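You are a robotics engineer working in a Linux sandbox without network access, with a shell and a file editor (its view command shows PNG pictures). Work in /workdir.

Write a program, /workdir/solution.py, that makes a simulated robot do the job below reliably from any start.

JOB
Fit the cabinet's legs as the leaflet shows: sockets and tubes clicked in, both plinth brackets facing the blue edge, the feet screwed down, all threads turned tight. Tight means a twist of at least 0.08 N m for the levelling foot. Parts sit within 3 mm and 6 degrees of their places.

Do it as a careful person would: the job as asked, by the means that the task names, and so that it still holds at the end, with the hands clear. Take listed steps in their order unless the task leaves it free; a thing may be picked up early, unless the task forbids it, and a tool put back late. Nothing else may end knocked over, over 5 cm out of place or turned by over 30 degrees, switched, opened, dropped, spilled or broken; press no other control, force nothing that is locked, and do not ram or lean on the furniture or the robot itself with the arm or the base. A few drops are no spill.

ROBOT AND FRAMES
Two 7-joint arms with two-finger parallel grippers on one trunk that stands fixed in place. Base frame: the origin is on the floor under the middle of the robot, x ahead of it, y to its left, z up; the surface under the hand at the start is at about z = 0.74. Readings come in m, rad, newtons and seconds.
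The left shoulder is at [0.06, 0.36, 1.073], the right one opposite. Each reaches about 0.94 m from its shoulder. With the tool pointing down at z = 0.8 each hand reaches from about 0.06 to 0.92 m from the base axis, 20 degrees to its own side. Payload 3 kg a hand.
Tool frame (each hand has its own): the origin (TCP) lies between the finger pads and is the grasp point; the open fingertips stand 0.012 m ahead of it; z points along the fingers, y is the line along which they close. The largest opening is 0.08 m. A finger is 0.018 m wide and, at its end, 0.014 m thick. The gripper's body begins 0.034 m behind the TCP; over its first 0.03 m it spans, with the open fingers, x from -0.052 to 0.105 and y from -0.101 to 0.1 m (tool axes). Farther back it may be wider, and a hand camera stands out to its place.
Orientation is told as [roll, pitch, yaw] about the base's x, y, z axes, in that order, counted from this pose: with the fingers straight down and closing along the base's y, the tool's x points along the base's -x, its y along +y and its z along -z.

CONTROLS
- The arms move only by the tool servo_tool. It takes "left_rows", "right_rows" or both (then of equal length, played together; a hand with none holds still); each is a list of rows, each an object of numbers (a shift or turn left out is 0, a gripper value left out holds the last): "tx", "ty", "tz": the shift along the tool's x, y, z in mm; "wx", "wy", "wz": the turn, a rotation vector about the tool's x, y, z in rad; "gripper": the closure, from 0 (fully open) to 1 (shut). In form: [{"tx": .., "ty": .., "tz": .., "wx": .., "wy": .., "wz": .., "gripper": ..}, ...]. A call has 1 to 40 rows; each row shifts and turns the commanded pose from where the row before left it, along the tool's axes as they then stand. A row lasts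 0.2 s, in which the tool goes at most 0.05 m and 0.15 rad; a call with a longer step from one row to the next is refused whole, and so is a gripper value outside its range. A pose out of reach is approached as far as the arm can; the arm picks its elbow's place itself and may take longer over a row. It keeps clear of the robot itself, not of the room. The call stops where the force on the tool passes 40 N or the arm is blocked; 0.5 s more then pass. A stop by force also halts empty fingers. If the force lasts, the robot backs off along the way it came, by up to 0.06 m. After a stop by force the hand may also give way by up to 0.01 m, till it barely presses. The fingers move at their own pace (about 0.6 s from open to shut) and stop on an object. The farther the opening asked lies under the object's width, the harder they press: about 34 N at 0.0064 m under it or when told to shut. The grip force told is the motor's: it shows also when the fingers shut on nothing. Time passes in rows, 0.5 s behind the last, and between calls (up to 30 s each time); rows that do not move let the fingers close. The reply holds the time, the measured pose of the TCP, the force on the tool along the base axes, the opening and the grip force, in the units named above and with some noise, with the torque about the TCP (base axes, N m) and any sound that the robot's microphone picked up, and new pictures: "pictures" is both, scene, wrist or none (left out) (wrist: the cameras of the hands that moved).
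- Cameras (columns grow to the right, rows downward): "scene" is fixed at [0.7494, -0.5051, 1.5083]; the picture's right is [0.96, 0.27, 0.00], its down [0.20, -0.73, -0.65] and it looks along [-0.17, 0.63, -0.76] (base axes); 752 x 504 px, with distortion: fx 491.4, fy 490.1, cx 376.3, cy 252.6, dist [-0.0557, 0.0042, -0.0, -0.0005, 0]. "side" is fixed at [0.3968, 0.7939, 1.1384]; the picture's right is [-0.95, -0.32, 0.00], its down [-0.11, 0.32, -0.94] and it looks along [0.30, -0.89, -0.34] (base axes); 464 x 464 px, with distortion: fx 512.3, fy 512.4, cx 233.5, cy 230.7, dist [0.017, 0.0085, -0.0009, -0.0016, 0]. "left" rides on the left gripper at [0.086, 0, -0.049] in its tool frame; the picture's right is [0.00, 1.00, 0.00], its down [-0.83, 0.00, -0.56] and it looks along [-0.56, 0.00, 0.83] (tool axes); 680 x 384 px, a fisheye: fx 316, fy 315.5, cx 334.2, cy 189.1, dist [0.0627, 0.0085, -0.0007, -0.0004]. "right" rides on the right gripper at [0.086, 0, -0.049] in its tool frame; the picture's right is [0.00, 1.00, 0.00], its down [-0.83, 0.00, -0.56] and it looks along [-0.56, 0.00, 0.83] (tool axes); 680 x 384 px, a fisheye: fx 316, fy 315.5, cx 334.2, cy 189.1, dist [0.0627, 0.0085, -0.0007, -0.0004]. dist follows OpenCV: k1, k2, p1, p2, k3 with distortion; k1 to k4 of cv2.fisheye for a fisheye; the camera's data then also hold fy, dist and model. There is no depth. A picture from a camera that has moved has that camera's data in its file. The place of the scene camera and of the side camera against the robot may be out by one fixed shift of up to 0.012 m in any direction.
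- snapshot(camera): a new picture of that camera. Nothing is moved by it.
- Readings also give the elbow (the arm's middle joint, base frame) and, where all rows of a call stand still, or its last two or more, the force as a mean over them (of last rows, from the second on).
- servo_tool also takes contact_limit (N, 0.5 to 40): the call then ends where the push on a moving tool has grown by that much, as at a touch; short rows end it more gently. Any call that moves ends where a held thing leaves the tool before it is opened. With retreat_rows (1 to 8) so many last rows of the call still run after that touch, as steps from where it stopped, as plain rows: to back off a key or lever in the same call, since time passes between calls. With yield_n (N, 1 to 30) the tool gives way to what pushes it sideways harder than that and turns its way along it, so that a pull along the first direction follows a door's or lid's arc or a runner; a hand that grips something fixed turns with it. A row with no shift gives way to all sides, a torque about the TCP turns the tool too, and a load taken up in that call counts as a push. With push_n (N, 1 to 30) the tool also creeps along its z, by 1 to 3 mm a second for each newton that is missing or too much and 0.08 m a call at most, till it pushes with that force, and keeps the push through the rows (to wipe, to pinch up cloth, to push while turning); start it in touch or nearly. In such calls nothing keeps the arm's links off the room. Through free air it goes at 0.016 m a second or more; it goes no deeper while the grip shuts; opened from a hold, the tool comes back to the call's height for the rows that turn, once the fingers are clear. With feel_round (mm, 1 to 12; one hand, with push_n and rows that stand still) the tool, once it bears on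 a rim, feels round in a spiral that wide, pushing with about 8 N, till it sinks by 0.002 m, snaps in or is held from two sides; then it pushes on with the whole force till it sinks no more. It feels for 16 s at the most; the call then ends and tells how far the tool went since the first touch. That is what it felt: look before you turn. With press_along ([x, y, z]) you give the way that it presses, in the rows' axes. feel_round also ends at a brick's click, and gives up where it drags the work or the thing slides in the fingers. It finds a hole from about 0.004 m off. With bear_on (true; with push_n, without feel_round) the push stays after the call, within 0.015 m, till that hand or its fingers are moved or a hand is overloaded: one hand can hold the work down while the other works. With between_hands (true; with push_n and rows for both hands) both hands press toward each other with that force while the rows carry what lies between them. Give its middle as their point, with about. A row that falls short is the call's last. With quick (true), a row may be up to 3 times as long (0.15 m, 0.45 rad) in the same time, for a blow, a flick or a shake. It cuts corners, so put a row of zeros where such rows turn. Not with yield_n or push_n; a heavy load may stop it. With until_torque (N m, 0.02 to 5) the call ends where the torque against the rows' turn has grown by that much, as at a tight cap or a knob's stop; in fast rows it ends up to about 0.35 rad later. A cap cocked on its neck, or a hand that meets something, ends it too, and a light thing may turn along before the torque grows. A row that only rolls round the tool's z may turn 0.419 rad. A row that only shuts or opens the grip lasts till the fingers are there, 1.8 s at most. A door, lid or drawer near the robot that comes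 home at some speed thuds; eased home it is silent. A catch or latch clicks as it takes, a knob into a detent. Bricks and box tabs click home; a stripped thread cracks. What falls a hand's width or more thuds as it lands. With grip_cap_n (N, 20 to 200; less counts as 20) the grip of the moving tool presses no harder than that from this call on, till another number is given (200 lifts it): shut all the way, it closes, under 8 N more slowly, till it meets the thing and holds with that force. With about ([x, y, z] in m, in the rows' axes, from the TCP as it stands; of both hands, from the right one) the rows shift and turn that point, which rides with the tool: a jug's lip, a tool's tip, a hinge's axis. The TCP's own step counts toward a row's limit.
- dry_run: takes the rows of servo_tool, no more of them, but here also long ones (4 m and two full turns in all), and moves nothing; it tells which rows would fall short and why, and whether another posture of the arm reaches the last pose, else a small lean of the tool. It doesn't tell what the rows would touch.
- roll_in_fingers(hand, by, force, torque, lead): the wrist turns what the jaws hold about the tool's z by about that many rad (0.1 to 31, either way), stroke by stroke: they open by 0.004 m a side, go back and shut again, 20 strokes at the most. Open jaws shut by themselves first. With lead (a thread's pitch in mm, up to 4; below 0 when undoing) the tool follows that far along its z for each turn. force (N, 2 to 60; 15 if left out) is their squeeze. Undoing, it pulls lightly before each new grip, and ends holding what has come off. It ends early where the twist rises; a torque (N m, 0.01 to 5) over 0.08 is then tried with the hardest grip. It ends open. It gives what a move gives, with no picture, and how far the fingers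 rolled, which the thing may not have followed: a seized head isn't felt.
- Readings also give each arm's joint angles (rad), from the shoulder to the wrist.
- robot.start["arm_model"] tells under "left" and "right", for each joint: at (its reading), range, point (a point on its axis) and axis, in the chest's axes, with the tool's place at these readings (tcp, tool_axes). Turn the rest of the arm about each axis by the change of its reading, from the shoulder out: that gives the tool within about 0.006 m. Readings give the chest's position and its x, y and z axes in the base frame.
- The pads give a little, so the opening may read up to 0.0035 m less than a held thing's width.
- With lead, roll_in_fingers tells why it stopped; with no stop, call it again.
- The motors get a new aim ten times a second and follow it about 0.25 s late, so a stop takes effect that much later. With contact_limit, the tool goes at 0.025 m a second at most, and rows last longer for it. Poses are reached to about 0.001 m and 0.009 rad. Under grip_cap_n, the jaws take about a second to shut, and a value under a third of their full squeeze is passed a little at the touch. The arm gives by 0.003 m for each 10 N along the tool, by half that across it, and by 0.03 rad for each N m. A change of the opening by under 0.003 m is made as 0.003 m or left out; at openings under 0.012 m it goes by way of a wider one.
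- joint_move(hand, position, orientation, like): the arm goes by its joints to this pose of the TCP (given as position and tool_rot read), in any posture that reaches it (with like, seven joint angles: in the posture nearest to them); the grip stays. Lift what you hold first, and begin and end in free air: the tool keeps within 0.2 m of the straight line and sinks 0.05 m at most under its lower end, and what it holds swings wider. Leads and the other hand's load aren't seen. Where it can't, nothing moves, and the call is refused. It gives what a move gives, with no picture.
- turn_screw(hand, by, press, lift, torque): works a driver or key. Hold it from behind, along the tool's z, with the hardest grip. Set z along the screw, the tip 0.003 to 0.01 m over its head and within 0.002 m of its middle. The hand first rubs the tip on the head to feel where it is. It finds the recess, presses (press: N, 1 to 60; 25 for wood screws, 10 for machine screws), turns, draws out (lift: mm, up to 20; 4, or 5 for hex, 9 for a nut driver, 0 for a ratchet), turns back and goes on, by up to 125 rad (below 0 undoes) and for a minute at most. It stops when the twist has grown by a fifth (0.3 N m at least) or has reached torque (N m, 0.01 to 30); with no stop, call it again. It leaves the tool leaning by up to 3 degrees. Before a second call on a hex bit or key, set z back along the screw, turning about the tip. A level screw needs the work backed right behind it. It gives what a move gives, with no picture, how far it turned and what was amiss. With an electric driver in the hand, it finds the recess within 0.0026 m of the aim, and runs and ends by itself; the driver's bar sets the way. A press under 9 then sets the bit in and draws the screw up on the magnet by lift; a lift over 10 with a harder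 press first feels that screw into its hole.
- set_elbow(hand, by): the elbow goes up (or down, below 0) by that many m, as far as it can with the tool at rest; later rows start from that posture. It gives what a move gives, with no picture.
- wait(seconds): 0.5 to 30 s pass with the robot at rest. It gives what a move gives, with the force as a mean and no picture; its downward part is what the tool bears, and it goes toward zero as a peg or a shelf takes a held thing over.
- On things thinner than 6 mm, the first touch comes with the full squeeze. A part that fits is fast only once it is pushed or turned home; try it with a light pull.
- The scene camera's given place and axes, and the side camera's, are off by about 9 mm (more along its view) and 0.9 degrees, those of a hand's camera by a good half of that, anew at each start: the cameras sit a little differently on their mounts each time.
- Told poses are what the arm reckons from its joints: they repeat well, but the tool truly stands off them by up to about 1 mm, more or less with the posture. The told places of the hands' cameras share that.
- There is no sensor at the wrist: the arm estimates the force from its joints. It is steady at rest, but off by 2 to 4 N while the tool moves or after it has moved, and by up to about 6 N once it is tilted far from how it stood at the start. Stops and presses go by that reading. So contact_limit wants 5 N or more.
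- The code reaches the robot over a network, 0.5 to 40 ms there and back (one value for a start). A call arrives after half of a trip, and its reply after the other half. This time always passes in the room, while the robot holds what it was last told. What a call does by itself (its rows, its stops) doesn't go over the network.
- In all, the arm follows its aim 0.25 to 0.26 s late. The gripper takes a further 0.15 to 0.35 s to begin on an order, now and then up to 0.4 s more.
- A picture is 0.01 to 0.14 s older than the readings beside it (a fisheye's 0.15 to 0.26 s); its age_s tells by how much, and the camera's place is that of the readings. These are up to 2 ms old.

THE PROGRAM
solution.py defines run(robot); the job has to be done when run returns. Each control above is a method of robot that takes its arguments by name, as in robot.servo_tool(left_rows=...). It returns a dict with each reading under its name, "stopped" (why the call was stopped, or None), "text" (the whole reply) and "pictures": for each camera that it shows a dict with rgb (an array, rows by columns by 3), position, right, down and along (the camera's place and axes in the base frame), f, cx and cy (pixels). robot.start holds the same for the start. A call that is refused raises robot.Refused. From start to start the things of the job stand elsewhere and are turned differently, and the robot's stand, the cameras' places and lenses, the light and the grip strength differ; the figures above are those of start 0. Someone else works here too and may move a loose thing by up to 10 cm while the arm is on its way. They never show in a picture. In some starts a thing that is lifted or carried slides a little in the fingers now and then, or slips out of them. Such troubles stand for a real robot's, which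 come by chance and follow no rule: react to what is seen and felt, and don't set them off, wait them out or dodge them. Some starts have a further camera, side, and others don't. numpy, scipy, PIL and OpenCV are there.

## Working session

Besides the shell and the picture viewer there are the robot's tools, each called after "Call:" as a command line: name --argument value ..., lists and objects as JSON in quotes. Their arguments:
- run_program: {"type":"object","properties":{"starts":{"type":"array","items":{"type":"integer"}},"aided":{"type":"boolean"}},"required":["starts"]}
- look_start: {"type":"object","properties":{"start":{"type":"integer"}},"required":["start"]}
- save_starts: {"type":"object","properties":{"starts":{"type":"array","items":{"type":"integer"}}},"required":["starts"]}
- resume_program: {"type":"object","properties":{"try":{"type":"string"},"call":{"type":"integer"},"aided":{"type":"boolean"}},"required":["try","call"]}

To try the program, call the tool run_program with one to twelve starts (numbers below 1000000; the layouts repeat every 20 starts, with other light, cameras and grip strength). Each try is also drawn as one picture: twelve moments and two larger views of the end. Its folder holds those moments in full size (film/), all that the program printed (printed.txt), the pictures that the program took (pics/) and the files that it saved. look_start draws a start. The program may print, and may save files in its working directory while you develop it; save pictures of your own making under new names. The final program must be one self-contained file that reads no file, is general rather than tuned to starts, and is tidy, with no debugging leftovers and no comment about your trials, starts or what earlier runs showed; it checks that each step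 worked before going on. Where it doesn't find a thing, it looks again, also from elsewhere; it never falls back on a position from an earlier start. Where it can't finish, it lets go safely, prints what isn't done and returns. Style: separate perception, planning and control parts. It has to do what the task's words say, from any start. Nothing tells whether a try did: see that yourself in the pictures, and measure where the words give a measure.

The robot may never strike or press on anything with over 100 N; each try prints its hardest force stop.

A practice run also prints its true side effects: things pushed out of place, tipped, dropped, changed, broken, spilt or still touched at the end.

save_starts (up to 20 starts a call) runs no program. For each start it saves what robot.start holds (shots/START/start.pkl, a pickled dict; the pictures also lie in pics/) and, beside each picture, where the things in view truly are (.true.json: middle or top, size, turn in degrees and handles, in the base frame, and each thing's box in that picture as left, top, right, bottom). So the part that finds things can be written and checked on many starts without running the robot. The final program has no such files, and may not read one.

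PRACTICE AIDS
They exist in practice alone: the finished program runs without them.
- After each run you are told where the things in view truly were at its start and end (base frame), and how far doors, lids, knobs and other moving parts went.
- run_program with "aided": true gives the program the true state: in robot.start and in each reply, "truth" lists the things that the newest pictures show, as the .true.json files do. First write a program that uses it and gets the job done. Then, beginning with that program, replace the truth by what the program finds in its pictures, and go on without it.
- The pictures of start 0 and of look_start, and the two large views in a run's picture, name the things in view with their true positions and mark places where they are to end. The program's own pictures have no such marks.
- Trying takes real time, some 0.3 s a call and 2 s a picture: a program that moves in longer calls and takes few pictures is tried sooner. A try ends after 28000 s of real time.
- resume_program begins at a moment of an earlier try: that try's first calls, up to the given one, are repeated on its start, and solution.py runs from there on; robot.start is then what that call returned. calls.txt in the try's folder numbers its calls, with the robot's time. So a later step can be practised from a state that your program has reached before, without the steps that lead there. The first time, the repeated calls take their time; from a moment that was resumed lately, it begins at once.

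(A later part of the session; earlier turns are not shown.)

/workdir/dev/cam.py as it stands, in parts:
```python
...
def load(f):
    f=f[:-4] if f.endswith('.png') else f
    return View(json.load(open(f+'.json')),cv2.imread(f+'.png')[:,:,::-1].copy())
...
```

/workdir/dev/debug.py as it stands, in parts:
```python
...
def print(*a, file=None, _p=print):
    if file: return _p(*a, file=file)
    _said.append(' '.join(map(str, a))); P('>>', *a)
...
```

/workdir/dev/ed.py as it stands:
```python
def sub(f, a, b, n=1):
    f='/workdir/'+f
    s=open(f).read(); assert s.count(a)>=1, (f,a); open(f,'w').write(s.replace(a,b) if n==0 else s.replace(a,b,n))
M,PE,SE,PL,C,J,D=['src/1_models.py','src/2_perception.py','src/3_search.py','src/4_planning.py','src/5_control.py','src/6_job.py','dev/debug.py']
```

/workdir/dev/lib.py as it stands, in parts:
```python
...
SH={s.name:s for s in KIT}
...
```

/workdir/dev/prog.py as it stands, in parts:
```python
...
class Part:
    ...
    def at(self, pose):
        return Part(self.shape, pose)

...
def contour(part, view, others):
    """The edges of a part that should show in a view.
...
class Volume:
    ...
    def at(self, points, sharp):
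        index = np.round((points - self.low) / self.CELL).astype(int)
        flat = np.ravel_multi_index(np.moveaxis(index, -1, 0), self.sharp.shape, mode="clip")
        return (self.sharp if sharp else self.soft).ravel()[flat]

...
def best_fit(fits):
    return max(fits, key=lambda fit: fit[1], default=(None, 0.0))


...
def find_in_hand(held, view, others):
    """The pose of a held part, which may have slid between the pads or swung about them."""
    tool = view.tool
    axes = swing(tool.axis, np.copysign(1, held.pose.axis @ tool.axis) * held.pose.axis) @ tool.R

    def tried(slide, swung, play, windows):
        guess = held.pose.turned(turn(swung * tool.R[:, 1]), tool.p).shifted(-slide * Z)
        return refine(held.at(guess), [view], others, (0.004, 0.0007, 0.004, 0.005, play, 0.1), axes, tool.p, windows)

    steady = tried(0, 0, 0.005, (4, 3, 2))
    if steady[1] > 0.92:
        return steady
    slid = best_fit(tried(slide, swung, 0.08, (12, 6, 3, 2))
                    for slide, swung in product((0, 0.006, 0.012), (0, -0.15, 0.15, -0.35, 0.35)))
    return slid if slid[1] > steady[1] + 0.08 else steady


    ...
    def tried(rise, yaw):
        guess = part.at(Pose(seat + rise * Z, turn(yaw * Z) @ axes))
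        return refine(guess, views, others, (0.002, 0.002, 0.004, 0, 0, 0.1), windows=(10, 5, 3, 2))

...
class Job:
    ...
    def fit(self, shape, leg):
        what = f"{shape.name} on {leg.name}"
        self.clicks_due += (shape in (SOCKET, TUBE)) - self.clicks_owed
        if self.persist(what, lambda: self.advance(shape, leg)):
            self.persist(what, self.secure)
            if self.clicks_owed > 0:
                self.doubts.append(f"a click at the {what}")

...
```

View /tmp/a.png

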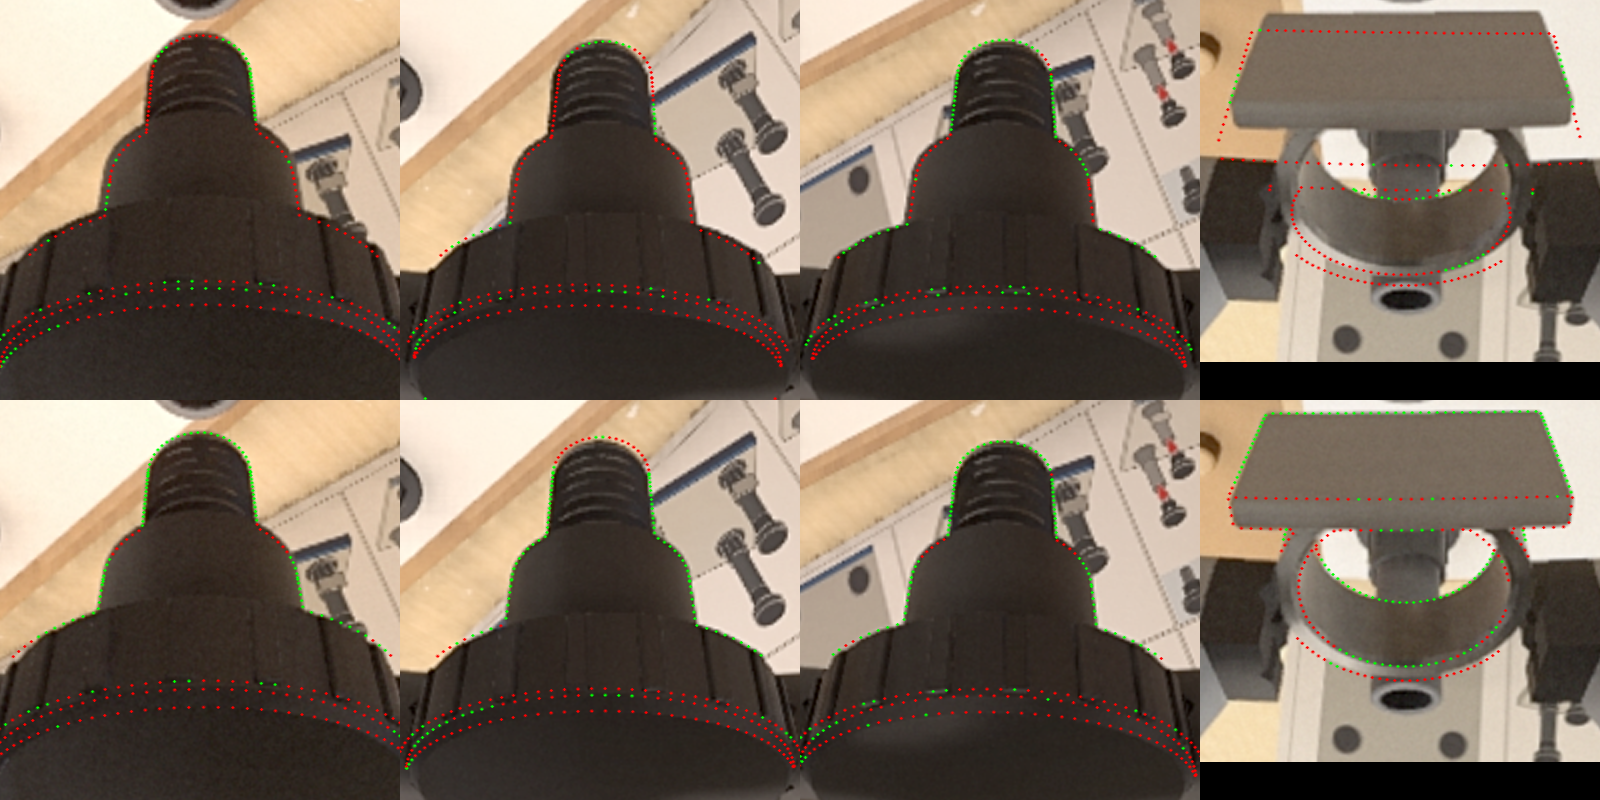

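```bash
cd /workdir/dev; cat > t35.py <<'EOF'
from t30 import *
R=np.load('/tmp/t32.npy')
def rule(r,name,st,margin,share,trust):
    s=r[st]
    if s[3]>.92: c=s
    else:
        sc=r[4:,3]*(r[4:,4]>=share*r[0,4]*(s[3]>trust)); k=sc.argmax()
        c=r[4+k] if sc[k]>s[3]+margin else s
    return c if c[3]>.45 and (c[5]>2 or name=='bracket') else r[0]
for lab,a in dict(a=(2,.08,.7,.4),b=(2,.1,.7,.4),c=(2,.08,.8,.35),d=(1,.08,.7,.25)).items():
    print(lab,a)
    for name in SH:
        I=[i for i,o in enumerate(D) if o[1]==name and i!=132]; s=''
        for k in range(3):
            c=np.array([rule(R[i,k],name,*a) for i in I])
            s+=' | lat %.1f/%.1f/%4.1f z %.1f/%.1f tilt %.1f/%4.1f bad %2d'%(np.median(c[:,0]),np.percentile(c[:,0],90),c[:,0].max(),np.percentile(abs(c[:,1]),90),abs(c[:,1]).max(),np.percentile(c[:,2],90),c[:,2].max(),((c[:,0]>3.5)|(abs(c[:,1])>3.5)|(c[:,2]>5)).sum())
        print('  %-8s'%name,s)
    print(rule(R[132,0],'bracket',*a))
EOF
python3 t35.py
```

```text
a (2, 0.08, 0.7, 0.4)
  socket    | lat 0.0/1.9/ 3.1 z 1.4/2.0 tilt 0.3/ 2.4 bad  0 | lat 1.0/1.9/ 3.1 z 1.5/2.0 tilt 1.4/ 2.4 bad  0 | lat 1.1/1.9/ 3.1 z 1.6/2.6 tilt 1.8/ 2.5 bad  0
  tube      | lat 0.0/1.3/ 2.3 z 0.3/1.2 tilt 0.6/ 0.8 bad  0 | lat 1.0/1.5/ 2.3 z 1.1/2.5 tilt 0.5/ 0.8 bad  0 | lat 1.3/2.3/ 3.3 z 2.3/3.0 tilt 2.6/ 3.7 bad  0
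  bracket   | lat 1.0/1.9/ 2.3 z 1.1/1.8 tilt 0.9/ 3.3 bad  0 | lat 1.2/1.9/ 2.5 z 1.1/1.6 tilt 1.9/ 2.9 bad  0 | lat 1.2/2.0/ 2.6 z 1.1/1.6 tilt 2.2/ 3.8 bad  0
  foot      | lat 0.0/2.1/ 4.4 z 1.4/5.1 tilt 1.5/ 3.4 bad  9 | lat 0.9/2.7/ 3.5 z 2.9/5.5 tilt 2.2/ 4.2 bad  8 | lat 1.0/2.7/ 4.0 z 3.9/7.8 tilt 2.4/ 3.9 bad 15
[  3.07  -4.34  11.22   0.51 274.     9.89   0.     0.  ]
b (2, 0.1, 0.7, 0.4)
  socket    | lat 0.0/1.9/ 3.1 z 1.3/1.7 tilt 0.2/ 0.8 bad  0 | lat 1.0/1.9/ 3.1 z 1.5/2.0 tilt 1.4/ 2.4 bad  0 | lat 1.1/1.9/ 3.1 z 1.8/2.7 tilt 1.9/ 5.7 bad  1
  tube      | lat 0.0/1.3/ 2.3 z 0.3/1.2 tilt 0.6/ 0.8 bad  0 | lat 1.0/1.5/ 2.3 z 1.1/2.5 tilt 0.5/ 0.8 bad  0 | lat 1.4/2.3/ 3.3 z 2.4/3.9 tilt 3.3/ 6.1 bad  1
  bracket   | lat 1.0/1.9/ 2.3 z 1.1/1.8 tilt 0.9/ 3.3 bad  0 | lat 1.2/1.9/ 2.5 z 1.1/1.6 tilt 1.9/ 2.9 bad  0 | lat 1.2/2.0/ 2.6 z 1.1/1.6 tilt 2.2/ 3.8 bad  0
  foot      | lat 0.0/2.1/ 4.2 z 1.4/5.1 tilt 1.3/ 3.4 bad  7 | lat 0.9/2.7/ 3.6 z 3.1/6.1 tilt 2.2/ 4.2 bad  9 | lat 1.0/2.6/ 4.0 z 3.9/7.8 tilt 2.4/ 3.9 bad 16
[  3.07  -4.34  11.22   0.51 274.     9.89   0.     0.  ]
c (2, 0.08, 0.8, 0.35)
  socket    | lat 0.0/1.9/ 3.1 z 1.4/2.0 tilt 0.3/ 2.4 bad  0 | lat 1.0/1.9/ 3.1 z 1.5/2.0 tilt 1.4/ 2.4 bad  0 | lat 1.1/1.9/ 3.1 z 1.6/2.6 tilt 1.8/ 2.5 bad  0
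  tube      | lat 0.0/1.3/ 2.3 z 0.3/1.2 tilt 0.6/ 0.8 bad  0 | lat 1.0/1.5/ 2.3 z 1.1/2.5 tilt 0.5/ 0.8 bad  0 | lat 1.3/2.3/ 3.3 z 2.3/3.0 tilt 2.6/ 3.7 bad  0
  bracket   | lat 1.0/1.9/ 2.3 z 1.1/1.8 tilt 0.9/ 3.3 bad  0 | lat 1.2/1.9/ 2.5 z 1.1/1.6 tilt 1.9/ 2.9 bad  0 | lat 1.2/2.0/ 2.6 z 1.1/1.6 tilt 2.2/ 3.8 bad  0
  foot      | lat 0.0/2.1/ 4.4 z 1.4/5.1 tilt 1.5/ 3.4 bad  9 | lat 0.9/2.7/ 3.5 z 2.9/5.5 tilt 2.2/ 4.2 bad  8 | lat 1.0/2.7/ 4.0 z 3.9/7.8 tilt 2.4/ 3.9 bad 15
[  3.07  -4.34  11.22   0.51 274.     9.89   0.     0.  ]
d (1, 0.08, 0.7, 0.25)
  socket    | lat 0.0/1.9/ 3.1 z 1.3/2.0 tilt 0.5/ 2.4 bad  0 | lat 1.1/1.9/ 3.1 z 1.5/2.0 tilt 1.5/ 2.4 bad  0 | lat 1.1/2.1/ 3.1 z 1.6/10.5 tilt 1.6/10.1 bad  1
  tube      | lat 0.0/1.3/ 2.3 z 0.3/1.3 tilt 0.4/ 0.8 bad  0 | lat 1.0/1.5/ 2.0 z 1.3/2.5 tilt 0.5/ 0.7 bad  0 | lat 1.4/2.5/ 3.9 z 2.3/5.6 tilt 2.7/ 5.8 bad  1
  bracket   | lat 1.0/2.0/ 2.3 z 1.1/1.8 tilt 1.6/ 3.3 bad  0 | lat 1.2/2.0/ 2.5 z 1.1/1.6 tilt 1.9/ 2.9 bad  0 | lat 1.2/2.0/ 2.6 z 1.1/1.6 tilt 1.9/ 3.2 bad  0
  foot      | lat 0.0/2.2/ 4.4 z 1.5/5.1 tilt 1.5/ 3.4 bad  9 | lat 0.9/2.8/ 3.5 z 3.0/5.9 tilt 2.2/ 4.2 bad  8 | lat 1.0/2.6/ 4.0 z 3.6/5.9 tilt 2.4/ 3.9 bad 14
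[  3.07  -4.34  11.22   0.51 274.     9.89   0.     0.  ]
```

```bash
cd /workdir/dev; cat > /tmp/e.py <<'EOF'
import sys; sys.path.insert(0,'/workdir/dev')
from ed import *
sub(SE,'''    steady = tried(0, 0, 0.005, (4, 3, 2))
    if steady[1] > 0.92:
        return steady
    slid = best_fit(tried(slide, swung, 0.08, (12, 6, 3, 2))
                    for slide, swung in product((0, 0.006, 0.012), (0, -0.15, 0.15, -0.35, 0.35)))
''','''    def showing(pose):
        return len(contour(held.at(pose), view, others)[0])

    steady = tried(0, 0, 0.005, (8, 5, 3, 2))
    if steady[1] > 0.92:
        return steady
    fits = [tried(slide, swung, 0.08, (12, 6, 3, 2))
            for slide, swung in product((0, 0.006, 0.012), (0, -0.15, 0.15, -0.35, 0.35))]
    # A short outline is easily borne out, so a pose that hides most of the part is the last resort.
    least = 0.7 * showing(held.pose) * (steady[1] > 0.4)
    slid = best_fit(fit for fit in fits if showing(fit[0]) >= least)
''')
EOF
python3 /tmp/e.py; sed -n 1,260p ../src/4_planning.py
```

```text
# ======================================================================================
# Planning: what stands where, how to grip it, where to take it and by which way
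# ======================================================================================

MOST_LEAN = np.radians(62)   # of the hand from straight down
MOST_SKEW = np.radians(47)   # the same while it leads a part into a leg
MOST_REGRIPS = 4
MOST_PLANS = 12              # of one kind to put to the robot
MARGINS = (0.012, 0.004)     # room for the hand: wished for, and the least
WAY_MARGIN = 0.018           # room for the hand and its load on their way
MOST_BOW = 0.35              # of a load's way, against its length
ELBOW_ROOM = 0.14            # within which one part may hinder the grip on another
LEG_ROOM = 0.055             # round a leg's axis, in which a loose part is in the way
BACK_OFF = 0.06              # from where a grip is approached, and a part is held over its place


@dataclass(eq=False)
class Leg:
    name: str
    base: np.ndarray         # middle of its hole at the panel's top
    needs: list              # the shapes that it gets, in order
    fitted: list = field(default_factory=list)
    threaded: bool = False   # whether its foot is known to have taken the thread

    def hindered_by(self, part):
        return np.hypot(*(part.points - self.base)[:, :2].T).min() < LEG_ROOM


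class Scene:
    """What is known of the panel, the parts and the things round them."""

    def __init__(self, panel):
        self.panel = panel
        self.legs = [Leg(f"leg {i + 1}", panel(hole), [s for s in KIT if s is not BRACKET or hole[0] > 0])
                     for i, hole in enumerate(HOLES)]
        self.loose = []
        self.furniture = []
        self.furnish()

    def furnish(self):
        """Model what carries the kit from where its parts stand, and keep off the leaflet behind it."""
        def block(half, top, pose, name="wood"):
            return Part(Shape(name, (Box((-half[0], half[0]), (-half[1], half[1]), (top - 0.12, top)),)), pose)

        def under(points, border, top):
            low, high = (f(self.panel.local(np.array(points))[:, :2], axis=0) for f in (np.min, np.max))
            return block((high - low) / 2 + border, top, self.panel @ Pose(np.r_[(low + high) / 2, 0]))

        standing = {shape: [p.pose.p for p in self.loose if p.shape is shape and p.upright] for shape in KIT}
        slope = turn(-1.15 * Y)
        behind = self.panel.p + 0.185 * X - 2 * PANEL_THICKNESS * Z + slope @ (0.2 * X)
        kit = sum(standing.values(), list(self.panel(1.35 * HOLES)))
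        self.furniture = [under(kit, 0.04, -PANEL_THICKNESS),
                          block((0.6, 0.9), 0, Pose(np.r_[self.panel.p[:2] + (0.36, 0), TABLE_TOP])),
                          block((0.2, 0.34), 0, Pose(behind, slope), "leaflet"),
                          block(PANEL_HALF, 0, self.panel, "panel"),
                          *(block(half, -0.004, self.panel) for half in CLEATS_HALF),
                          *(under(standing[shape], 0.032, top) for shape, top in STAND_TOPS.items() if standing[shape]),
                          *(Part(PEG, Pose(point)) for point in standing[TUBE])]

    @property
    def board(self):
        return self.furniture[0]

    def place(self, shape, leg, height=None):
        """The pose of a shape on a leg's axis: as fitted, or at this height over the panel."""
        return Pose(leg.base + (shape.seat if height is None else height) * Z, self.panel.R)

    def stack(self, leg):
        return [Part(shape, self.place(shape, leg)) for shape in leg.fitted]

    def parts(self, without=None):
        fitted = [part for leg in self.legs for part in self.stack(leg)]
        return [part for part in self.loose + fitted if not part.same(without)]

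    def obstacles(self, without=None):
        return self.parts(without) + self.furniture

    def missing(self):
        there = [part.shape for part in self.parts()]
        return {shape: count - there.count(shape) for shape, count in KIT.items()}

    def entered(self, shape, leg):
        """The loose part of this shape that already stands in its place on the leg, if any."""
        for part in self.loose:
            if (part.shape is shape and part.pose.tilt < 0.2 and apart(part.pose.p, leg.base) < 0.005
                    and part.pose.p[2] < leg.base[2] + shape.mouth - 0.0015):
                return part
        return None

    def free(self, shape):
        taken = [self.entered(shape, leg) for leg in self.legs if shape in leg.needs and shape not in leg.fitted]
        return [part for part in self.loose if part.shape is shape and part not in taken]


# ---- room for the hand ----

def lean(tool):
    return np.pi - tool.tilt


def backed(tool, by):
    return tool.shifted(-by * tool.axis)


def wrist(tool, shoulder):
    """About where the arm's wrist joint is when the tool stands so."""
    inward = (shoulder - tool.p) * (1, 1, 0)
    return tool.p - 0.207 * tool.axis + 0.088 * unit(inward - (inward @ tool.axis) * tool.axis)


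@lru_cache(maxsize=None)
def hand_points(gap_mm):
    """Points on the hand, and a factor on their distances: the fingers may pass closer."""
    tips = np.vstack([box.skin(0.007) for box in fingers(gap_mm / 1000)])
    palm = np.vstack([box.skin(0.016) for box in PALM])
    return np.vstack([tips, palm]), np.r_[np.full(len(tips), 3.0), np.ones(len(palm))]


@lru_cache(maxsize=256)
def bounds(shape, pose, margin):
    corners = pose(shape.corners)
    return corners.min(0) - margin, corners.max(0) + margin


def hand_clears(tool, gap, obstacles, margin, load=None):
    """Whether the hand, and a load given in its frame, keep this far from the obstacles."""
    points, factors = hand_points(round(gap * 1000))
    if load is not None:
        points, factors = np.vstack([points, load.points]), np.r_[factors, np.ones(len(load.shape.skin))]
    points = tool(points)
    for obstacle in obstacles:
        low, high = bounds(obstacle.shape, obstacle.pose, margin)
        near = np.flatnonzero(points[:, 2] < high[2])
        near = near[((points[near] > low) & (points[near] < high)).all(1)]
        if len(near) and (obstacle.distance(points[near]) * factors[near]).min() <= margin:
            return False
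    return True


def clears(arm, tool, gap, obstacles, margin, load=None):
    """The same for hand, load and wrist."""
    joint = wrist(tool, arm.shoulder)
    tall = (o for o in obstacles if bounds(o.shape, o.pose, margin)[1][2] > joint[2] - WRIST_RADIUS)
    return (hand_clears(tool, gap, obstacles, margin, load)
            and all(obstacle.distance(joint) > WRIST_RADIUS + margin for obstacle in tall))


def accessible(arm, tool, gap, obstacles, margin):
    """Whether the arm can come to this pose, and leave it, along the fingers or from above."""
    ways = ((0, 0), (1, 0), (0.33, 0), (0.67, 0), (0, 0.5), (1, 0.5))
    poses = (backed(tool, back * BACK_OFF).shifted(up * BACK_OFF * Z) for back, up in ways)
    return (all(clears(arm, pose, gap, obstacles, margin) for pose in poses)
            and arm.may_reach(tool) and arm.may_reach(backed(tool, BACK_OFF)))


def levels(start, goal):
    return np.arange(min(start.p[2], goal.p[2]), TABLE_TOP + 0.5, 0.015)


def route(arm, goal, gap, obstacles):
    """Stretches of poses that lead the empty hand up, across no higher than need be, and down to the goal."""
    for level in levels(arm.pose, goal):
        across = arm.between(*(pose.at_height(max(level, pose.p[2])) for pose in (arm.pose, goal)))
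        if all(clears(arm, pose, gap, obstacles, WAY_MARGIN) for pose in across):
            return [across[:1], across, [goal]]
    raise Setback("no free way for the hand")


def bowed(arm, start, end, panel):
    """Poses from start to end that swerve toward the middle line of the board, where the arm reaches that."""
    most = MOST_BOW * apart(start.p, end.p)
    bow = np.clip(-panel.local((start.p + end.p) / 2)[0], -most, most) * panel.R[:, 0]
    straight = arm.between(start, end, 0.033)
    bent = [pose.shifted(np.sin(s) * bow) for pose, s in zip(straight, np.linspace(0, np.pi, len(straight)))]
    return bent if all(map(arm.may_reach, bent)) else straight


def carrying_route(scene, arm, goal, gap, load):
    """The same as a route for a load: it keeps off the table's edge, stays low and rises in steps over things."""
    stretches, start, obstacles = [], arm.pose, scene.obstacles()
    for level in levels(start, goal):
        across = bowed(arm, start.at_height(max(level, start.p[2])), goal.at_height(level), scene.panel)
        free = list(takewhile(lambda pose: clears(arm, pose, gap, obstacles, WAY_MARGIN, load), across))
        if len(free) == len(across):
            return stretches + [free[:1], free, [goal]]
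        if len(free) > 2:
            stretches, start = stretches + [free[:1], free], free[-1]
    raise Setback("no free way for the part")


# ---- grips ----

@dataclass(frozen=True, eq=False)
class Grasp:
    """A way for the hand to sit on a kind of part."""
    hold: Pose       # of the tool, in the part's frame
    least: float     # opening once the part has turned square to the pads
    width: float     # opening at the first touch
    cost: float

    @property
    def opening(self):
        return min(WIDEST, self.width + 0.014)


@dataclass(eq=False)
class Grip:
    """A grasp by one arm on one part."""
    arm: "Arm"
    grasp: Grasp
    part: Part
    guise: Pose      # the part's pose as this grip counts it
    hold: Pose       # the grasp's at first, then as it is found to be
    cost: float

    @property
    def tool(self):
        return self.guise @ self.hold

    def fits(self, obstacles, margin):
        return accessible(self.arm, self.tool, self.grasp.opening, obstacles, margin)


@dataclass
class Plan:
    grip: Grip
    goal: Pose = None    # of the part
    stops: tuple = ()    # poses that the tool has to reach after the grip
    enters: bool = False  # whether the goal is in a leg

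    @property
    def arm(self):
        return self.grip.arm

    @property
    def poses(self):
        return [backed(self.grip.tool, BACK_OFF), self.grip.tool, *self.stops]


@lru_cache(maxsize=None)
def grasps(shape):
    """The grasps in which only the pads touch a shape."""
    found, part = [], Part(shape, Pose(0 * Z))
    for spot in shape.holds:
        for roll, skew, twist in np.radians(list(product(spot.rolls, spot.skews, spot.twists))):
            axes = turn(roll * Z) @ turn(skew * Y) @ DOWN @ turn(twist * Z)
            aslant = abs(wrap(4 * twist)) / 4
            width = (spot.width + FINGER_WIDTH * np.sin(aslant)) / np.cos(aslant)
            grasp = Grasp(Pose(np.array(spot.point) - spot.depth * axes[:, 2], axes), spot.width, width,
                          spot.cost + skew ** 2 + 0.5 * (abs(skew) > 0.01) + aslant)
            if all(hand_clears(grasp.hold, gap, [part], 0.001) for gap in (width + 0.003, grasp.opening)):
                found.append(grasp)
    return found


def guises(part, step):
    """The poses that a part may as well be said to have, spun about its axis in steps of so many degrees."""
```

```bash
cd /workdir/dev; sed -n 260,510p ../src/4_planning.py; cat ../src/5_control.py
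```

```text
    """The poses that a part may as well be said to have, spun about its axis in steps of so many degrees."""
    if not part.shape.round:
        return [part.pose]
    ends = [part.pose] + [part.pose @ Pose(part.shape.length * Z, turn(np.pi * X))] * part.shape.ends_alike
    return [Pose(end.p, R) for end in ends
            for R in turn(heading(end.axis) * Z) @ turn(end.tilt * Y) @ turn(angles(step)[:, None] * Z)]


def grips(part, ways, step=15):
    """The grips on a part that these ways (arm, grasp) give, with a cost for being askew, awkward or tried."""
    found, poses = [], guises(part, step)
    ups = np.array([pose.R[2] for pose in poses])
    for arm, grasp in ways:
        slopes = ups @ grasp.hold.R
        for k in np.flatnonzero((-slopes[:, 2] >= np.cos(MOST_LEAN)) & (np.abs(slopes[:, 1]) < 0.55)):
            tool = poses[k] @ grasp.hold
            tries = sum(tool.near(pose, 0.008, 0.45) for pose in part.tried)
            if tries < 3 and arm.may_reach(tool):
                cost = grasp.cost + lean(tool) ** 2 + 2 * abs(slopes[k, 1]) + arm.strain(tool) + 1.5 * tries
                found.append(Grip(arm, grasp, part, poses[k], grasp.hold, cost))
    return found


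def cheapest(options):
    return sorted(options, key=lambda option: option.cost)


def working_plans(scene, arms, part):
    """Grips along the axis of a part that stands on a leg."""
    ways = [(arm, grasp) for arm in arms for grasp in grasps(part.shape) if lean(grasp.hold) < 0.01]
    options, obstacles = grips(part, ways), scene.obstacles(part)
    for grip in options:
        arm = grip.arm
        grip.cost += apart(arm.pose.p, part.pose.p) + 0.2 * abs(arm.yaw(grip.tool) - arm.yaw(arm.pose))
    return (Plan(grip) for margin, grip in product(MARGINS, cheapest(options)) if grip.fits(obstacles, margin))


# ---- taking a part to its leg ----

def entries(scene, arm, grasp, part, leg, margin):
    """The poses in which an arm with this grasp can lead a part into the leg, each with the tool's stops."""
    shape, own = part.shape, scene.stack(leg)
    others = [other for other in scene.obstacles(part) if apart(other.pose.p, leg.base) > 1e-6]
    height, fitted = shape.mouth - shape.entry - 0.003, part.at(scene.place(shape, leg)).points
    if any(other.distance(fitted).min() < 0.002 for other in scene.loose if other is not part):
        return
    for angle in angles(15) if shape.round else [0.0]:
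        goal = scene.place(shape, leg, height) @ Pose(0 * Z, turn(angle * Z))
        tool = goal @ grasp.hold
        over = tool.shifted((shape.mouth + BACK_OFF - height) * Z)
        deepest = tool.shifted(-min(0.02, height - shape.seat) * Z)
        if (lean(tool) <= MOST_SKEW and arm.may_reach(over) and hand_clears(tool, grasp.width, own, 0.002)
                and accessible(arm, deepest, grasp.opening, others, margin)):
            yield goal, (over, deepest)


def fitting_plans(scene, arms, parts, leg):
    """Grips on some parts that also suit leading them into the leg, the best first."""
    options = [grip for part in parts
               for grip in grips(part, product(arms, (g for g in grasps(part.shape) if lean(g.hold) <= MOST_SKEW)))]
    for grip in options:
        grip.cost += 0.5 * apart(grip.part.pose.p, leg.base)
    ways_in = lru_cache(maxsize=None)(lambda *how: list(entries(scene, *how)))
    for margin, grip in product(MARGINS, cheapest(options)):
        arm, part = grip.arm, grip.part
        ends = ways_in(arm, grip.grasp, part, leg, margin)
        if ends and grip.fits(scene.obstacles(part), margin):
            goal, stops = min(ends, key=lambda end: arm.strain(end[1][1])
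                              + 0.05 * abs(arm.yaw(end[1][1]) - arm.yaw(grip.tool)))
            yield Plan(grip, goal, stops, enters=True)


def lowest_release(scene, grip, axes, leg):
    """How low over the panel a held part gets before the hand meets the leg."""
    shape = grip.part.shape
    heights = np.arange(shape.mouth - shape.entry, shape.seat, -0.001)
    free = [hand_clears(Pose(leg.base + height * Z, axes) @ grip.hold, grip.grasp.width, scene.stack(leg), 0.002)
            for height in heights]
    return heights[max(0, (free + [False]).index(False) - 1)]


def next_leg(scene, arms, shape, legs):
    """The leg to go on with: one whose part is already in, else the one with the least choice."""
    def choice(leg):
        able = [arm for arm in arms if arm.may_reach(arm.facing(leg.base + 0.1 * Z))]
        return sum(arm.may_reach(arm.facing(part.middle)) for arm in able for part in scene.free(shape))

    return min(legs, key=lambda leg: (scene.entered(shape, leg) is None, choice(leg), leg.base[1]))


# ---- setting a part down to take it anew ----

def flat_spots(scene, obstacles):
    """Points on the board that have a level, empty top all round them."""
    eye = scene.panel.p + 1000 * Z
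    disc = np.array([v for v in product(*[np.arange(-0.048, 0.05, 0.008)] * 2, [0]) if np.linalg.norm(v) < 0.05])
    grid = np.array(list(product(np.arange(-0.08, 0.11, 0.03), np.arange(-0.28, 0.29, 0.04), [0])))
    spots = []
    for point in scene.panel(grid[np.argsort(np.linalg.norm(grid, axis=1))]):
        tops = eye[2] - np.min([obstacle.cast(eye, unit(point + disc - eye)) for obstacle in obstacles], axis=0)
        if np.ptp(tops) < 0.002 and tops[0] > TABLE_TOP + 0.01 and all(apart(point, s) > 0.05 for s in spots):
            spots.append(np.r_[point[:2], tops.mean()])
    return spots


def resting_places(scene, part, rests, away_from):
    """Places to set a part down: each is the part at rest, then as it may also be let go."""
    shape, places = part.shape, []
    spots = [spot for spot in flat_spots(scene, scene.obstacles(part))
             if all(apart(spot, other.middle) > ELBOW_ROOM for other in away_from)]
    for spot, rest, yaw in product(spots, rests, turn(angles(30)[:, None] * Z)):
        poses = [Pose(spot, yaw @ axes) @ Pose(-shape.length / 2 * Z) for axes in rest]
        levels = [spot[2] + 0.008 * (not pose.near(poses[0], 1, 0.55)) for pose in poses]  # steep ones need room
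        place = [part.at(pose.shifted((z - pose(shape.skin)[:, 2].min()) * Z)) for pose, z in zip(poses, levels)]
        if (not any(leg.hindered_by(place[0]) for leg in scene.legs)
                and all(other.distance(place[0].points).min() > 0.015 for other in scene.parts(part))):
            places.append(place)
    return places


def setting_down_plans(scene, arms, part, leg, away_from=()):
    """Moves after which a part can be taken for the leg, at once or after as few more as may be.

    The search goes backward from the grasps that suit the leg: to the places where those can
    be taken, to the grasps that can leave a part there, and so on. Failing that, the part is
    only brought into the open as it lies.
    """
    obstacles, margin = scene.obstacles(part), 1.5 * min(MARGINS)
    ways = list(product(arms, grasps(part.shape)))
    starts = {}
    for least, grip in product(MARGINS, cheapest(grips(part, ways))):
        if (grip.arm, grip.grasp) not in starts and grip.fits(obstacles, least):
            starts[grip.arm, grip.grasp] = grip
    useful = [way for way in ways if starts and any(entries(scene, *way, part, leg, margin))]
    if not useful:
        return

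    def releases(place, by):
        return (end for end in cheapest(grip for pose in place for grip in grips(pose, by, 90))
                if end.fits(obstacles, margin))

    def plans(place):
        for end in islice(releases(place, starts), 1):
            yield Plan(starts[end.arm, end.grasp], end.guise, (end.tool.shifted(0.04 * Z), end.tool))

    places = {place[0]: place for place in resting_places(scene, part, part.shape.rests, away_from)}
    for _ in range(MOST_REGRIPS):
        reached = []
        for grip in cheapest(grip for pose in places for grip in grips(pose, useful, 90)):
            if grip.part in places and grip.fits(obstacles, margin):
                reached.append(places.pop(grip.part))
                yield from plans(reached[-1])
        ways, useful = [way for way in ways if way not in useful], []
        for place in reached:
            ends = releases(place, [way for way in ways if way not in useful])
            useful.extend(dict.fromkeys((end.arm, end.grasp) for end in ends))
    for place in resting_places(scene, part, [[part.pose.R]], [part, *away_from]):
        yield from plans(place)


def clearing_plans(scene, arms, part, leg):
    """Moves that set aside a loose neighbour, first the one that bars the most grips on a part."""
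    neighbours = [other for shape in KIT for other in scene.free(shape)
                  if other is not part and apart(other.middle, part.middle) < ELBOW_ROOM]
    fixed = [thing for thing in scene.obstacles(part) if thing not in neighbours]
    options = [grip for grip in grips(part, product(arms, grasps(part.shape))) if grip.fits(fixed, min(MARGINS))]
    barred = {other: sum(not grip.fits([other], min(MARGINS)) for grip in options) for other in neighbours}
    for other in sorted(filter(barred.get, neighbours), key=barred.get, reverse=True):
        yield from islice(setting_down_plans(scene, arms, other, leg, [part]), MOST_PLANS)


# ---- pushing with a fingertip ----

LEVER = 0.018    # from the middle of a bracket's plate to where it is pushed


@dataclass
class Push:
    arm: "Arm"
    gap: float
    track: list      # the tool's poses: off the part, nearly at it, and at the end
    along: np.ndarray
    cost: float

    @property
    def poses(self):
        return [backed(self.track[0], BACK_OFF), *self.track]


def pushes(scene, arms, part, spots, along, margins):
    """Ways to take a fingertip's leading corner through three spots, the best first."""
    options, obstacles = [], scene.obstacles(part)
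    for gap, leaning, toward, roll in product((0.0, WIDEST), np.radians((15, 30, 45, 55)), angles(15), angles(30)):
        axes = turn(toward * Z) @ turn(leaning * Y) @ turn(roll * Z) @ DOWN
        corners = np.array(list(product((-0.009, 0.009), (-gap / 2 - 0.014, gap / 2 + 0.014), (0.012,)))) @ axes.T
        track = [Pose(spot - corners[np.argmax(corners @ along)], axes) for spot in spots]
        cost = 0.5 * leaning ** 2 + abs(axes[:, 1] @ along) + 0.5 * (gap > 0)
        options += [Push(arm, gap, track, along, cost + arm.strain(track[-1]))
                    for arm in arms if arm.may_reach(track[-1])]
    for margin, push in product(margins, cheapest(options)):
        arm, gap, (first, near, last) = push.arm, push.gap, push.track
        way = arm.between(last.shifted(0.002 * along), near, 0.015)
        if (all(clears(arm, pose, gap, obstacles, margin) for pose in way) and hand_clears(near, gap, [part], 0.001)
                and accessible(arm, first, gap, obstacles + [part], margin)):
            yield push


def turning_pushes(scene, arms, part, by):
    """Pushes that turn a bracket on its leg by an angle, going round with one end of its plate."""
    goal, beyond = (part.at(part.pose.turned(turn(angle * Z), part.pose.p)) for angle in (by, by + 0.15 * np.sign(by)))
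    end, along = BRACKET.solids[-1].high * (1, 0, 0.6) + np.sign(by) * LEVER * Y, -goal.pose.R[:, 0]
    spots = [part.pose(end * (1, 0.5, 1) + 0.014 * X), part.pose(end * (1, 0.8, 1) + 0.003 * X), goal.pose(end)]
    return (push for push in pushes(scene, arms, part, spots, along, MARGINS)
            if hand_clears(push.track[-1].shifted(-0.002 * along), push.gap, [goal, beyond], 0.001))


def freeing_pushes(scene, arms, part):
    """Pushes that slide a part which no grip gets at toward more room, without taking it near the board's edge."""
    def room(shift):
        return min(ELBOW_ROOM, *(apart(other.middle, part.middle + shift) for other in scene.parts(part)))

    def slides(shift):
        inside = scene.board.distance(np.r_[(part.middle + shift)[:2], TABLE_TOP - 0.04]) < -0.03
        return inside and all(thing.distance(part.points + share * shift).min() > -0.003
                              for thing, share in product(scene.obstacles(part), (0.25, 0.5, 0.75, 1)))

    shifts = [length * turn(angle * Z)[:, 0] for length in (0.06, 0.03) for angle in angles(20)]
    shifts = [shift for shift in shifts if room(shift) > room(0) + 0.01 and slides(shift)]
    for shift, rise in product(sorted(shifts, key=room, reverse=True)[:6], (0.002, 0.010)):
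        along = unit(shift)
        behind = part.middle + rise * Z - 0.1 * along
        touch = behind + min(part.cast(behind, along[None])[0], 0.1) * along
        spots = [touch - 0.012 * along, touch - 0.005 * along, touch + shift]
        yield from islice(pushes(scene, arms, part, spots, along, MARGINS[-1:]), 3)


def bringing_plans(scene, arms, shape, leg):
    """Moves toward getting a part into the leg. Fallen parts come first, as they may lie in the way."""
    for upright in (False, True):
        parts = [part for part in scene.free(shape) if part.upright == upright]
        yield from islice(fitting_plans(scene, arms, parts, leg), MOST_PLANS)
        for part in parts:
            yield from islice(setting_down_plans(scene, arms, part, leg), MOST_PLANS)
    for part in [part for other in KIT if other is not shape for part in scene.free(other) if leg.hindered_by(part)]:
        yield from islice(setting_down_plans(scene, arms, part, leg), MOST_PLANS)
    for part in scene.free(shape):
        yield from clearing_plans(scene, arms, part, leg)
        yield from freeing_pushes(scene, arms, part)


# ======================================================================================
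# Control: one arm's moves, grips and pictures
# ======================================================================================

class Arm:
    """One arm. Its poses are the told ones plus an offset, which makes both arms agree."""

    def __init__(self, robot, side):
        self.robot, self.side = robot, side
        model = robot.start["arm_model"][side]
        joints = np.array(model["point"]) + robot.start["chest position"]
        self.shoulder = joints[0]
        self.upper, self.fore = np.linalg.norm(joints[3] - joints[0]), np.linalg.norm(joints[5] - joints[3])
        self.span = self.upper + self.fore - 0.012
        self.crook = np.arccos(abs(unit(joints[5] - joints[3]) @ model["axis"][4]))
        self.first_joints = [float(angle) for angle in model["at"]]
        sense = -np.sign(np.dot(model["axis"][6], model["tool_axes"][2]))
        self.yaw_middle = sense * np.mean(model["range"][6])
        self.yaw_play = np.ptp(model["range"][6]) / 2 - 0.25
        self.offset = np.zeros(3)
        self.correction = Pose(np.zeros(3))
        self.clicks = 0  # of parts going home, less those of parts popping out
        self.holding = False
        self._read(robot.start)
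        self.first_view = self._view(robot.start)
        self.camera = self.pose.inverse() @ self.first_view.told

    def _read(self, reply):
        turned = Rotation.from_euler("xyz", reply[f"{self.side}_tool_rot"]).as_matrix()
        self.pose = Pose(np.array(reply[f"{self.side}_position"]) + self.offset, turned @ DOWN)
        self.gap, self.squeeze = reply[f"{self.side}_finger_gap"], reply[f"{self.side}_finger_force"]
        self.joints = reply[f"{self.side}_joint angles"]
        heard = str(reply.get("heard"))
        self.clicks += heard.count("snap") + heard.count("click") - heard.count("pop")
        return reply

    def _view(self, reply):
        picture = dict(reply["pictures"][self.side])
        picture["position"] = np.array(picture["position"]) + self.offset
        return View(picture, self.pose, self.gap, self.correction)

    def set_offset(self, offset):
        self.pose = self.pose.shifted(offset - self.offset)
        self.offset = offset

    # ---- what the arm can do ----

    @property
    def twisted(self):
        """Whether the upper arm has wandered far round from its first posture, which costs reach."""
        return abs(self.joints[2] - self.first_joints[2]) > 1.2

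    def bearing(self, point):
        return heading(point - self.shoulder)

    def facing(self, point):
        """The pose with the fingers straight down at a point and the camera toward the shoulder."""
        return Pose(point, turn(self.bearing(point) * Z) @ DOWN)

    def sighting(self, point, swerve, slant, distance):
        """The pose in which the camera sees a point, above the fingers, along a line so turned and so slanted."""
        about = turn((0.5 * self.bearing(point) + swerve) * Z)
        axes = about @ turn((0.47 - slant) * Y) @ DOWN
        eye = point + distance * about @ (-np.sin(slant), 0, np.cos(slant))
        return Pose(eye - axes @ self.camera.p, axes)

    def yaw(self, tool):
        """The hand's turn about the vertical, counted on through the last joint's range."""
        middle = self.bearing(tool.p) + self.yaw_middle
        return middle + wrap(heading((swing(tool.axis, -Z) @ tool.R @ DOWN)[:, 0]) - middle)

    def may_reach(self, tool):
        """Whether the arm takes this pose with its elbow up and its wrist bent the usual way."""
        out = wrist(tool, self.shoulder) - self.shoulder
        length = np.linalg.norm(out)
        if not 0.25 < length < self.span:
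            return False
        slope = (np.arcsin(out[2] / length) - self.crook
                 - np.arccos((self.fore ** 2 + length ** 2 - self.upper ** 2) / (2 * self.fore * length)))
        under = np.sin(slope) * unit(out * (1, 1, 0)) - np.cos(slope) * Z
        return tool.axis @ under > 0.08 and abs(self.yaw(tool) - self.bearing(tool.p) - self.yaw_middle) < self.yaw_play

    def strain(self, tool):
        """A small cost for a hand that is turned far or stretched far."""
        stretch = np.linalg.norm(wrist(tool, self.shoulder) - self.shoulder) / self.span
        return 0.05 * (self.yaw(tool) - self.bearing(tool.p)) ** 2 + 0.3 * stretch ** 8

    def between(self, start, end, step=0.04, twist=0.14):
        """Poses from start to end, turning the way round that the last joint allows."""
        yaws = self.yaw(start), self.yaw(end)
        leans = [Rotation.from_matrix(swing(-Z, pose.axis)).as_rotvec() for pose in (start, end)]
        angle = abs(yaws[1] - yaws[0]) + np.linalg.norm(leans[1] - leans[0])
        count = int(np.ceil(max(np.linalg.norm(end.p - start.p) / step, angle / twist, 1)))
        return [Pose((1 - s) * start.p + s * end.p,
                     turn((1 - s) * leans[0] + s * leans[1]) @ turn(((1 - s) * yaws[0] + s * yaws[1]) * Z) @ DOWN)
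                for s in np.linspace(0, 1, count + 1)]

    def _rows(self, stretches, step, twist=0.14):
        """Rows through each stretch of poses, with a rest after each so that no corner is cut."""
        rows, last = [], self.pose
        for stretch in stretches:
            for goal in stretch:
                for pose in self.between(last, goal, step * 1.001, twist * 1.02)[1:]:
                    change = last.inverse() @ pose
                    values = np.r_[change.p * 1000, Rotation.from_matrix(change.R).as_rotvec()]
                    if np.abs(values).max() > 1e-6:
                        rows.append(dict(zip(("tx", "ty", "tz", "wx", "wy", "wz"), map(float, values))))
                    last = pose
            if rows and rows[-1]:
                rows.append({})
        return rows or [{}]

    def reaches(self, poses):
        """Ask the robot whether it gets through these poses."""
        rows = self._rows([poses], 0.5, 1.0)
        try:
            return "every row is in reach" in self.robot.dry_run(**{f"{self.side}_rows": rows})["text"]
        except self.robot.Refused:
            return False

    # ---- moving ----

    def _call(self, control, **arguments):
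        try:
            reply = self._read(control(**arguments))
        except self.robot.Refused as refusal:
            raise Setback(f"a move was refused: {refusal}") from refusal
        if "left the tool" in str(reply["stopped"]):
            self.holding = False
            raise Setback("the part slipped out of the fingers")
        return reply

    def _servo(self, rows, **options):
        return self._call(self.robot.servo_tool, **{f"{self.side}_rows": rows}, **options)

    def travel(self, stretches, step=0.04, gap=None, look=False):
        """Move through free air; with look, come to rest and give the camera's view.

        The fingers go to the gap once the first of several stretches has taken them clear.
        """
        rows = self._rows(stretches, step) + [{}] * look
        if gap is not None:
            clear = len(self._rows(stretches[:-1][:1], step)) - 1
            rows[clear] = dict(rows[clear], gripper=1 - gap / WIDEST)
        for first in range(0, len(rows), 40):
            last = first + 40 >= len(rows)
            reply = self._servo(rows[first:first + 40], **({"pictures": "wrist"} if look and last else {}))
            if reply["stopped"]:
                raise Setback(f"the {self.side} arm was stopped on its way")
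        if not self.pose.near(stretches[-1][-1], 0.012, 0.08):
            raise Setback(f"the {self.side} arm fell short of its goal")
        return self._view(reply) if look else None

    def unwind(self, goal):
        """Go to a pose by the joints, into the posture nearest to the first one."""
        orientation = Rotation.from_matrix(goal.R @ DOWN).as_euler("xyz")
        self._call(self.robot.joint_move, hand=self.side, position=(goal.p - self.offset).tolist(),
                   orientation=orientation.tolist(), like=self.first_joints)

    def go(self, goal, step=0.04, **options):
        return self.travel([[goal]], step, **options)

    def settle_at(self, goal, step=0.015):
        """Go to a pose and take out what is left of the error."""
        self.go(goal, step)
        for _ in range(2):
            if apart(self.pose.p, goal.p) > 0.0006:
                self.go(goal)

    def creep(self, goal, limit=8, step=0.005):
        """Go slowly, ending at a touch; tells whether the way was free."""
        rows = self._rows([[goal]], step)
        return not any(self._servo(rows[first:first + 40], contact_limit=limit)["stopped"]
                       for first in range(0, len(rows), 40))

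    def set_gap(self, gap):
        self._servo([{"gripper": 1 - gap / WIDEST}])
        self.holding = False

    def close_on(self, grasp):
        """Shut the fingers, and again where a stop by force has halted them."""
        for _ in range(3):
            if not self._servo([{"gripper": 1.0}])["stopped"]:
                break
        self.check_hold(grasp)

    def check_hold(self, grasp):
        self.holding = self.squeeze > 8 and max(grasp.least - 0.007, 0.0015) < self.gap < grasp.width + 0.005
        if not self.holding:
            raise Setback(f"no hold: the fingers press with {self.squeeze:.0f} N, {self.gap * 1000:.0f} mm apart")

    def _down(self):
        return [float(v) for v in self.pose.R.T @ -Z]

    def feel_in(self):
        """Lower the held part lightly, feeling round for the opening if it lands on the rim."""
        self._servo([{}] * 3, push_n=8, feel_round=4, press_along=self._down())

    def push(self, force):
        """Press straight down; gives the height that the TCP got to.

        It eases off slowly, since a sudden release lets the part spring out again.
        """
        if force <= 30:
            self._servo([{}] * 10, push_n=force, yield_n=3)
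        else:
            self.creep(self.pose.shifted(-0.04 * Z), force)
        height = self.pose.p[2]
        self._servo(self._rows([[self.pose.shifted(0.026 * Z)]], 0.001))
        return height

    def screw(self, angle, torque):
        """Roll the foot in the fingers; tells whether it ended at that torque."""
        reply = self._call(self.robot.roll_in_fingers, hand=self.side, by=angle, force=15, torque=torque,
                           lead=THREAD_PITCH_MM)
        return "rose to the torque" in reply["text"]
```

```bash
cd /workdir/dev; cat debug.py | head -120; ls /workdir/runs/*/case*.pkl | wc -l
```

```text
# ---------------- development logging (not part of the final file) ----------------
import sys as _sys, time as _time, pickle as _pickle, traceback as _tb
np.set_printoptions(precision=1, suppress=True, linewidth=200)
def P(*a):
    with open('log.txt', 'a') as f: print(*a, file=f)
_CAP = 2600
_T = {'truth': None, 'n': 0, 't': 0}
def _rv(R): return np.degrees(Rotation.from_matrix(R).as_rotvec())
def _near(part):
    T = [t for t in (_T['truth'] or []) if part.shape.name in t['name']]
    if not T: return ''
    t = min(T, key=lambda t: np.linalg.norm(np.array(t['centre']) - part.middle))
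    return f"true-fit {(np.array(t['centre']) - part.middle) * 1e3} tilt {t.get('tilt')} yaw {t.get('yaw')}"
class _Robot:
    def __init__(s, r): s._r = r; s.start = r.start; s.Refused = r.Refused
    def __getattr__(s, k):
        f = getattr(s._r, k)
        def g(**kw):
            who = _sys._getframe(1); names = []
            while who and len(names) < 7: names.append(who.f_code.co_name); who = who.f_back
            names = [n for n in names if not n.startswith(('_', '<')) and n not in ('travel', 'go', 'g', 'w')][:2]
            if _T['t'] > _CAP: P('CAP'); raise SystemExit('cap')
            r = f(**kw); _T['n'] += 1
            if r.get('truth'): _T['truth'] = r['truth']
            side = kw.get('hand') or ('left' if 'left_rows' in kw else 'right')
            if k == 'dry_run':
                if 'every row' not in r['text']: P('   dry', side, r['text'][:150].replace('\n', ' '))
                return r
            if side + '_position' not in r: return r
            _T['t'] = r['t']
            P(f"{r['t']:6.1f} {side[0]} {'<'.join(names):22s} p={np.array(r[side + '_position']) * 1e3} r={np.degrees(r[side + '_tool_rot'])} F={np.array(r[side + '_wrist_force'])} g={r[side + '_finger_gap'] * 1e3:.1f}/{r[side + '_finger_force']:.0f} q={np.array(r[side + '_joint angles'])[[2, 4, 5, 6]]}",
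              r.get('heard') or '', str(r.get('stopped') or '')[:110], 'PIC' if r.get('pictures') else '')
            return r
        return g
_refine = refine
def refine(part, views, others, spread, *a, **k):
    pose, sup = _refine(part, views, others, spread, *a, **k)
    who = _sys._getframe(1).f_code.co_name
    if who.startswith(('sight', 'recheck')):
        P(f"     {who} {part.shape.name} d={(pose.p - part.pose.p) * 1e3} rot={_rv(pose.R @ part.pose.R.T)} sup={sup:.2f}", _near(part.at(pose)) if who != 'sight_leg' else pose.p * 1e3)
    return pose, sup
_find = find_parts
def find_parts(views, known, furniture, wanted, centre, fallen, **k):
    if fallen:
        _T['k'] = _T.get('k', 0) + 1; pk = lambda p: (p.shape.name, p.pose.p, p.pose.R)
        _pickle.dump(dict(views=[(v.raw, v.pose.p, v.pose.R, v.tool.p, v.tool.R, v.focal, v.centre, v.bend) for v in views], known=[pk(p) for p in known], panel=pk([f for f in furniture if f.shape.name == 'panel'][0]), wanted={s.name: n for s, n in wanted.items()}, centre=centre, k=k, truth=_T['truth']), open('case%02d.pkl' % _T['k'], 'wb'))
    t = _time.time(); r = _find(views, known, furniture, wanted, centre, fallen, **k)
    P('  find_parts', 'case%02d' % _T.get('k', 0), 'rough' * ('least' in k), len(views), {k.name: v for k, v in wanted.items() if v}, centre[0] * 1e3, f'{_time.time() - t:.1f}s')
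    for p in r: P('     found', p.shape.name, p.pose.p * 1e3, 'tilt %.0f sup %.2f' % (np.degrees(p.pose.tilt), _refine(p, views, known + furniture, [1e-4] * 6, windows=(2,))[1] if fallen else 1), _near(p))
    return r
_fih = find_in_hand
def find_in_hand(held, view, others):
    t = _time.time(); pose, sup = _fih(held, view, others)
    P(f"     sight_hold {held.shape.name} d={(pose.p - held.pose.p) * 1e3} rot={_rv(pose.R @ held.pose.R.T)} sup={sup:.2f}", _near(held.at(pose)), f'{_time.time() - t:.1f}s'); return pose, sup
_cal = calibrate
def calibrate(views, panel):
    c, p = _cal(views, panel); P('  calibrate', len(views), c.p * 1e3, _rv(c.R), p.p * 1e3, _rv(p.R)); return c, p
def _wrap(cls, name, show):
    f = getattr(cls, name)
    def w(self, *a, **k):
        try: r = f(self, *a, **k)
        except Setback as e:
            raise
        show(self, r, *a); return r
    setattr(cls, name, w)
_wrap(Job, 'sight_entered', lambda s, r, part, leg, views: P(f"     entered {part.shape.name} n={len(views)} sup={_T.get('sup', 0):.2f} over seat {(part.pose.p - s.scene.place(part.shape, leg).p) * 1e3} yaw {np.degrees(wrap(heading(part.pose.R[:, 0]) - heading(s.scene.panel.R[:, 0]))):.1f}", _near(part)))
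_wrap(Job, 'fit', lambda s, r, shape, leg: P('== fit', shape.name, leg.name, shape in leg.fitted, 'owed', s.clicks_owed, 'calls', _T['n'], 't', _T['t']))
_fol = find_on_leg
def find_on_leg(*a):
    r = _fol(*a); _T['sup'] = r[1]
    if r[1] < SURE: P('     find_on_leg sup %.2f' % r[1])
    return r
_choose = Job.choose
def _ch(self, plans, purpose):
    t = _time.time(); r = _choose(self, plans, purpose); g = getattr(r, 'grip', None)
    if g: P('  plan', 'FIT' if r.enters else 'SET' if r.goal else 'work', purpose, f'{_time.time() - t:.1f}s', g.arm.side, g.part.middle * 1e3, 'tilt %.0f lean %.0f skew %.0f w %.0f' % (*np.degrees([g.guise.tilt, lean(g.tool), lean(g.hold)]), g.grasp.width * 1e3),
            '-> %s tilt %.0f lean %.0f' % (r.goal.p * 1e3, np.degrees(r.goal.tilt), np.degrees(lean(r.goal @ g.hold))) if r.goal and not r.enters else '')
    else: P('  plan nudge', purpose, (r.track[2].p - r.track[1].p) * 1e3, f'{_time.time() - t:.1f}s', r.arm.side, 'gap', r.gap, 'lean %.0f' % np.degrees(lean(r.track[0])), 'y.along %.2f' % (r.track[0].R[:, 1] @ r.along))
    return r
Job.choose = _ch
_run = run
_said = []
def print(*a, file=None, _p=print):
    if file: return _p(*a, file=file)
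    _said.append(' '.join(map(str, a))); P('>>', *a)
def run(robot):
    try:
        _run(_Robot(robot)); _sys.stdout.write(f'{len(_said) - 1} setbacks; {_said[-1][:200]}\n')
    except SystemExit: _sys.stdout.write('cap\n')
    except Exception:
        P(_tb.format_exc()); raise
706
```

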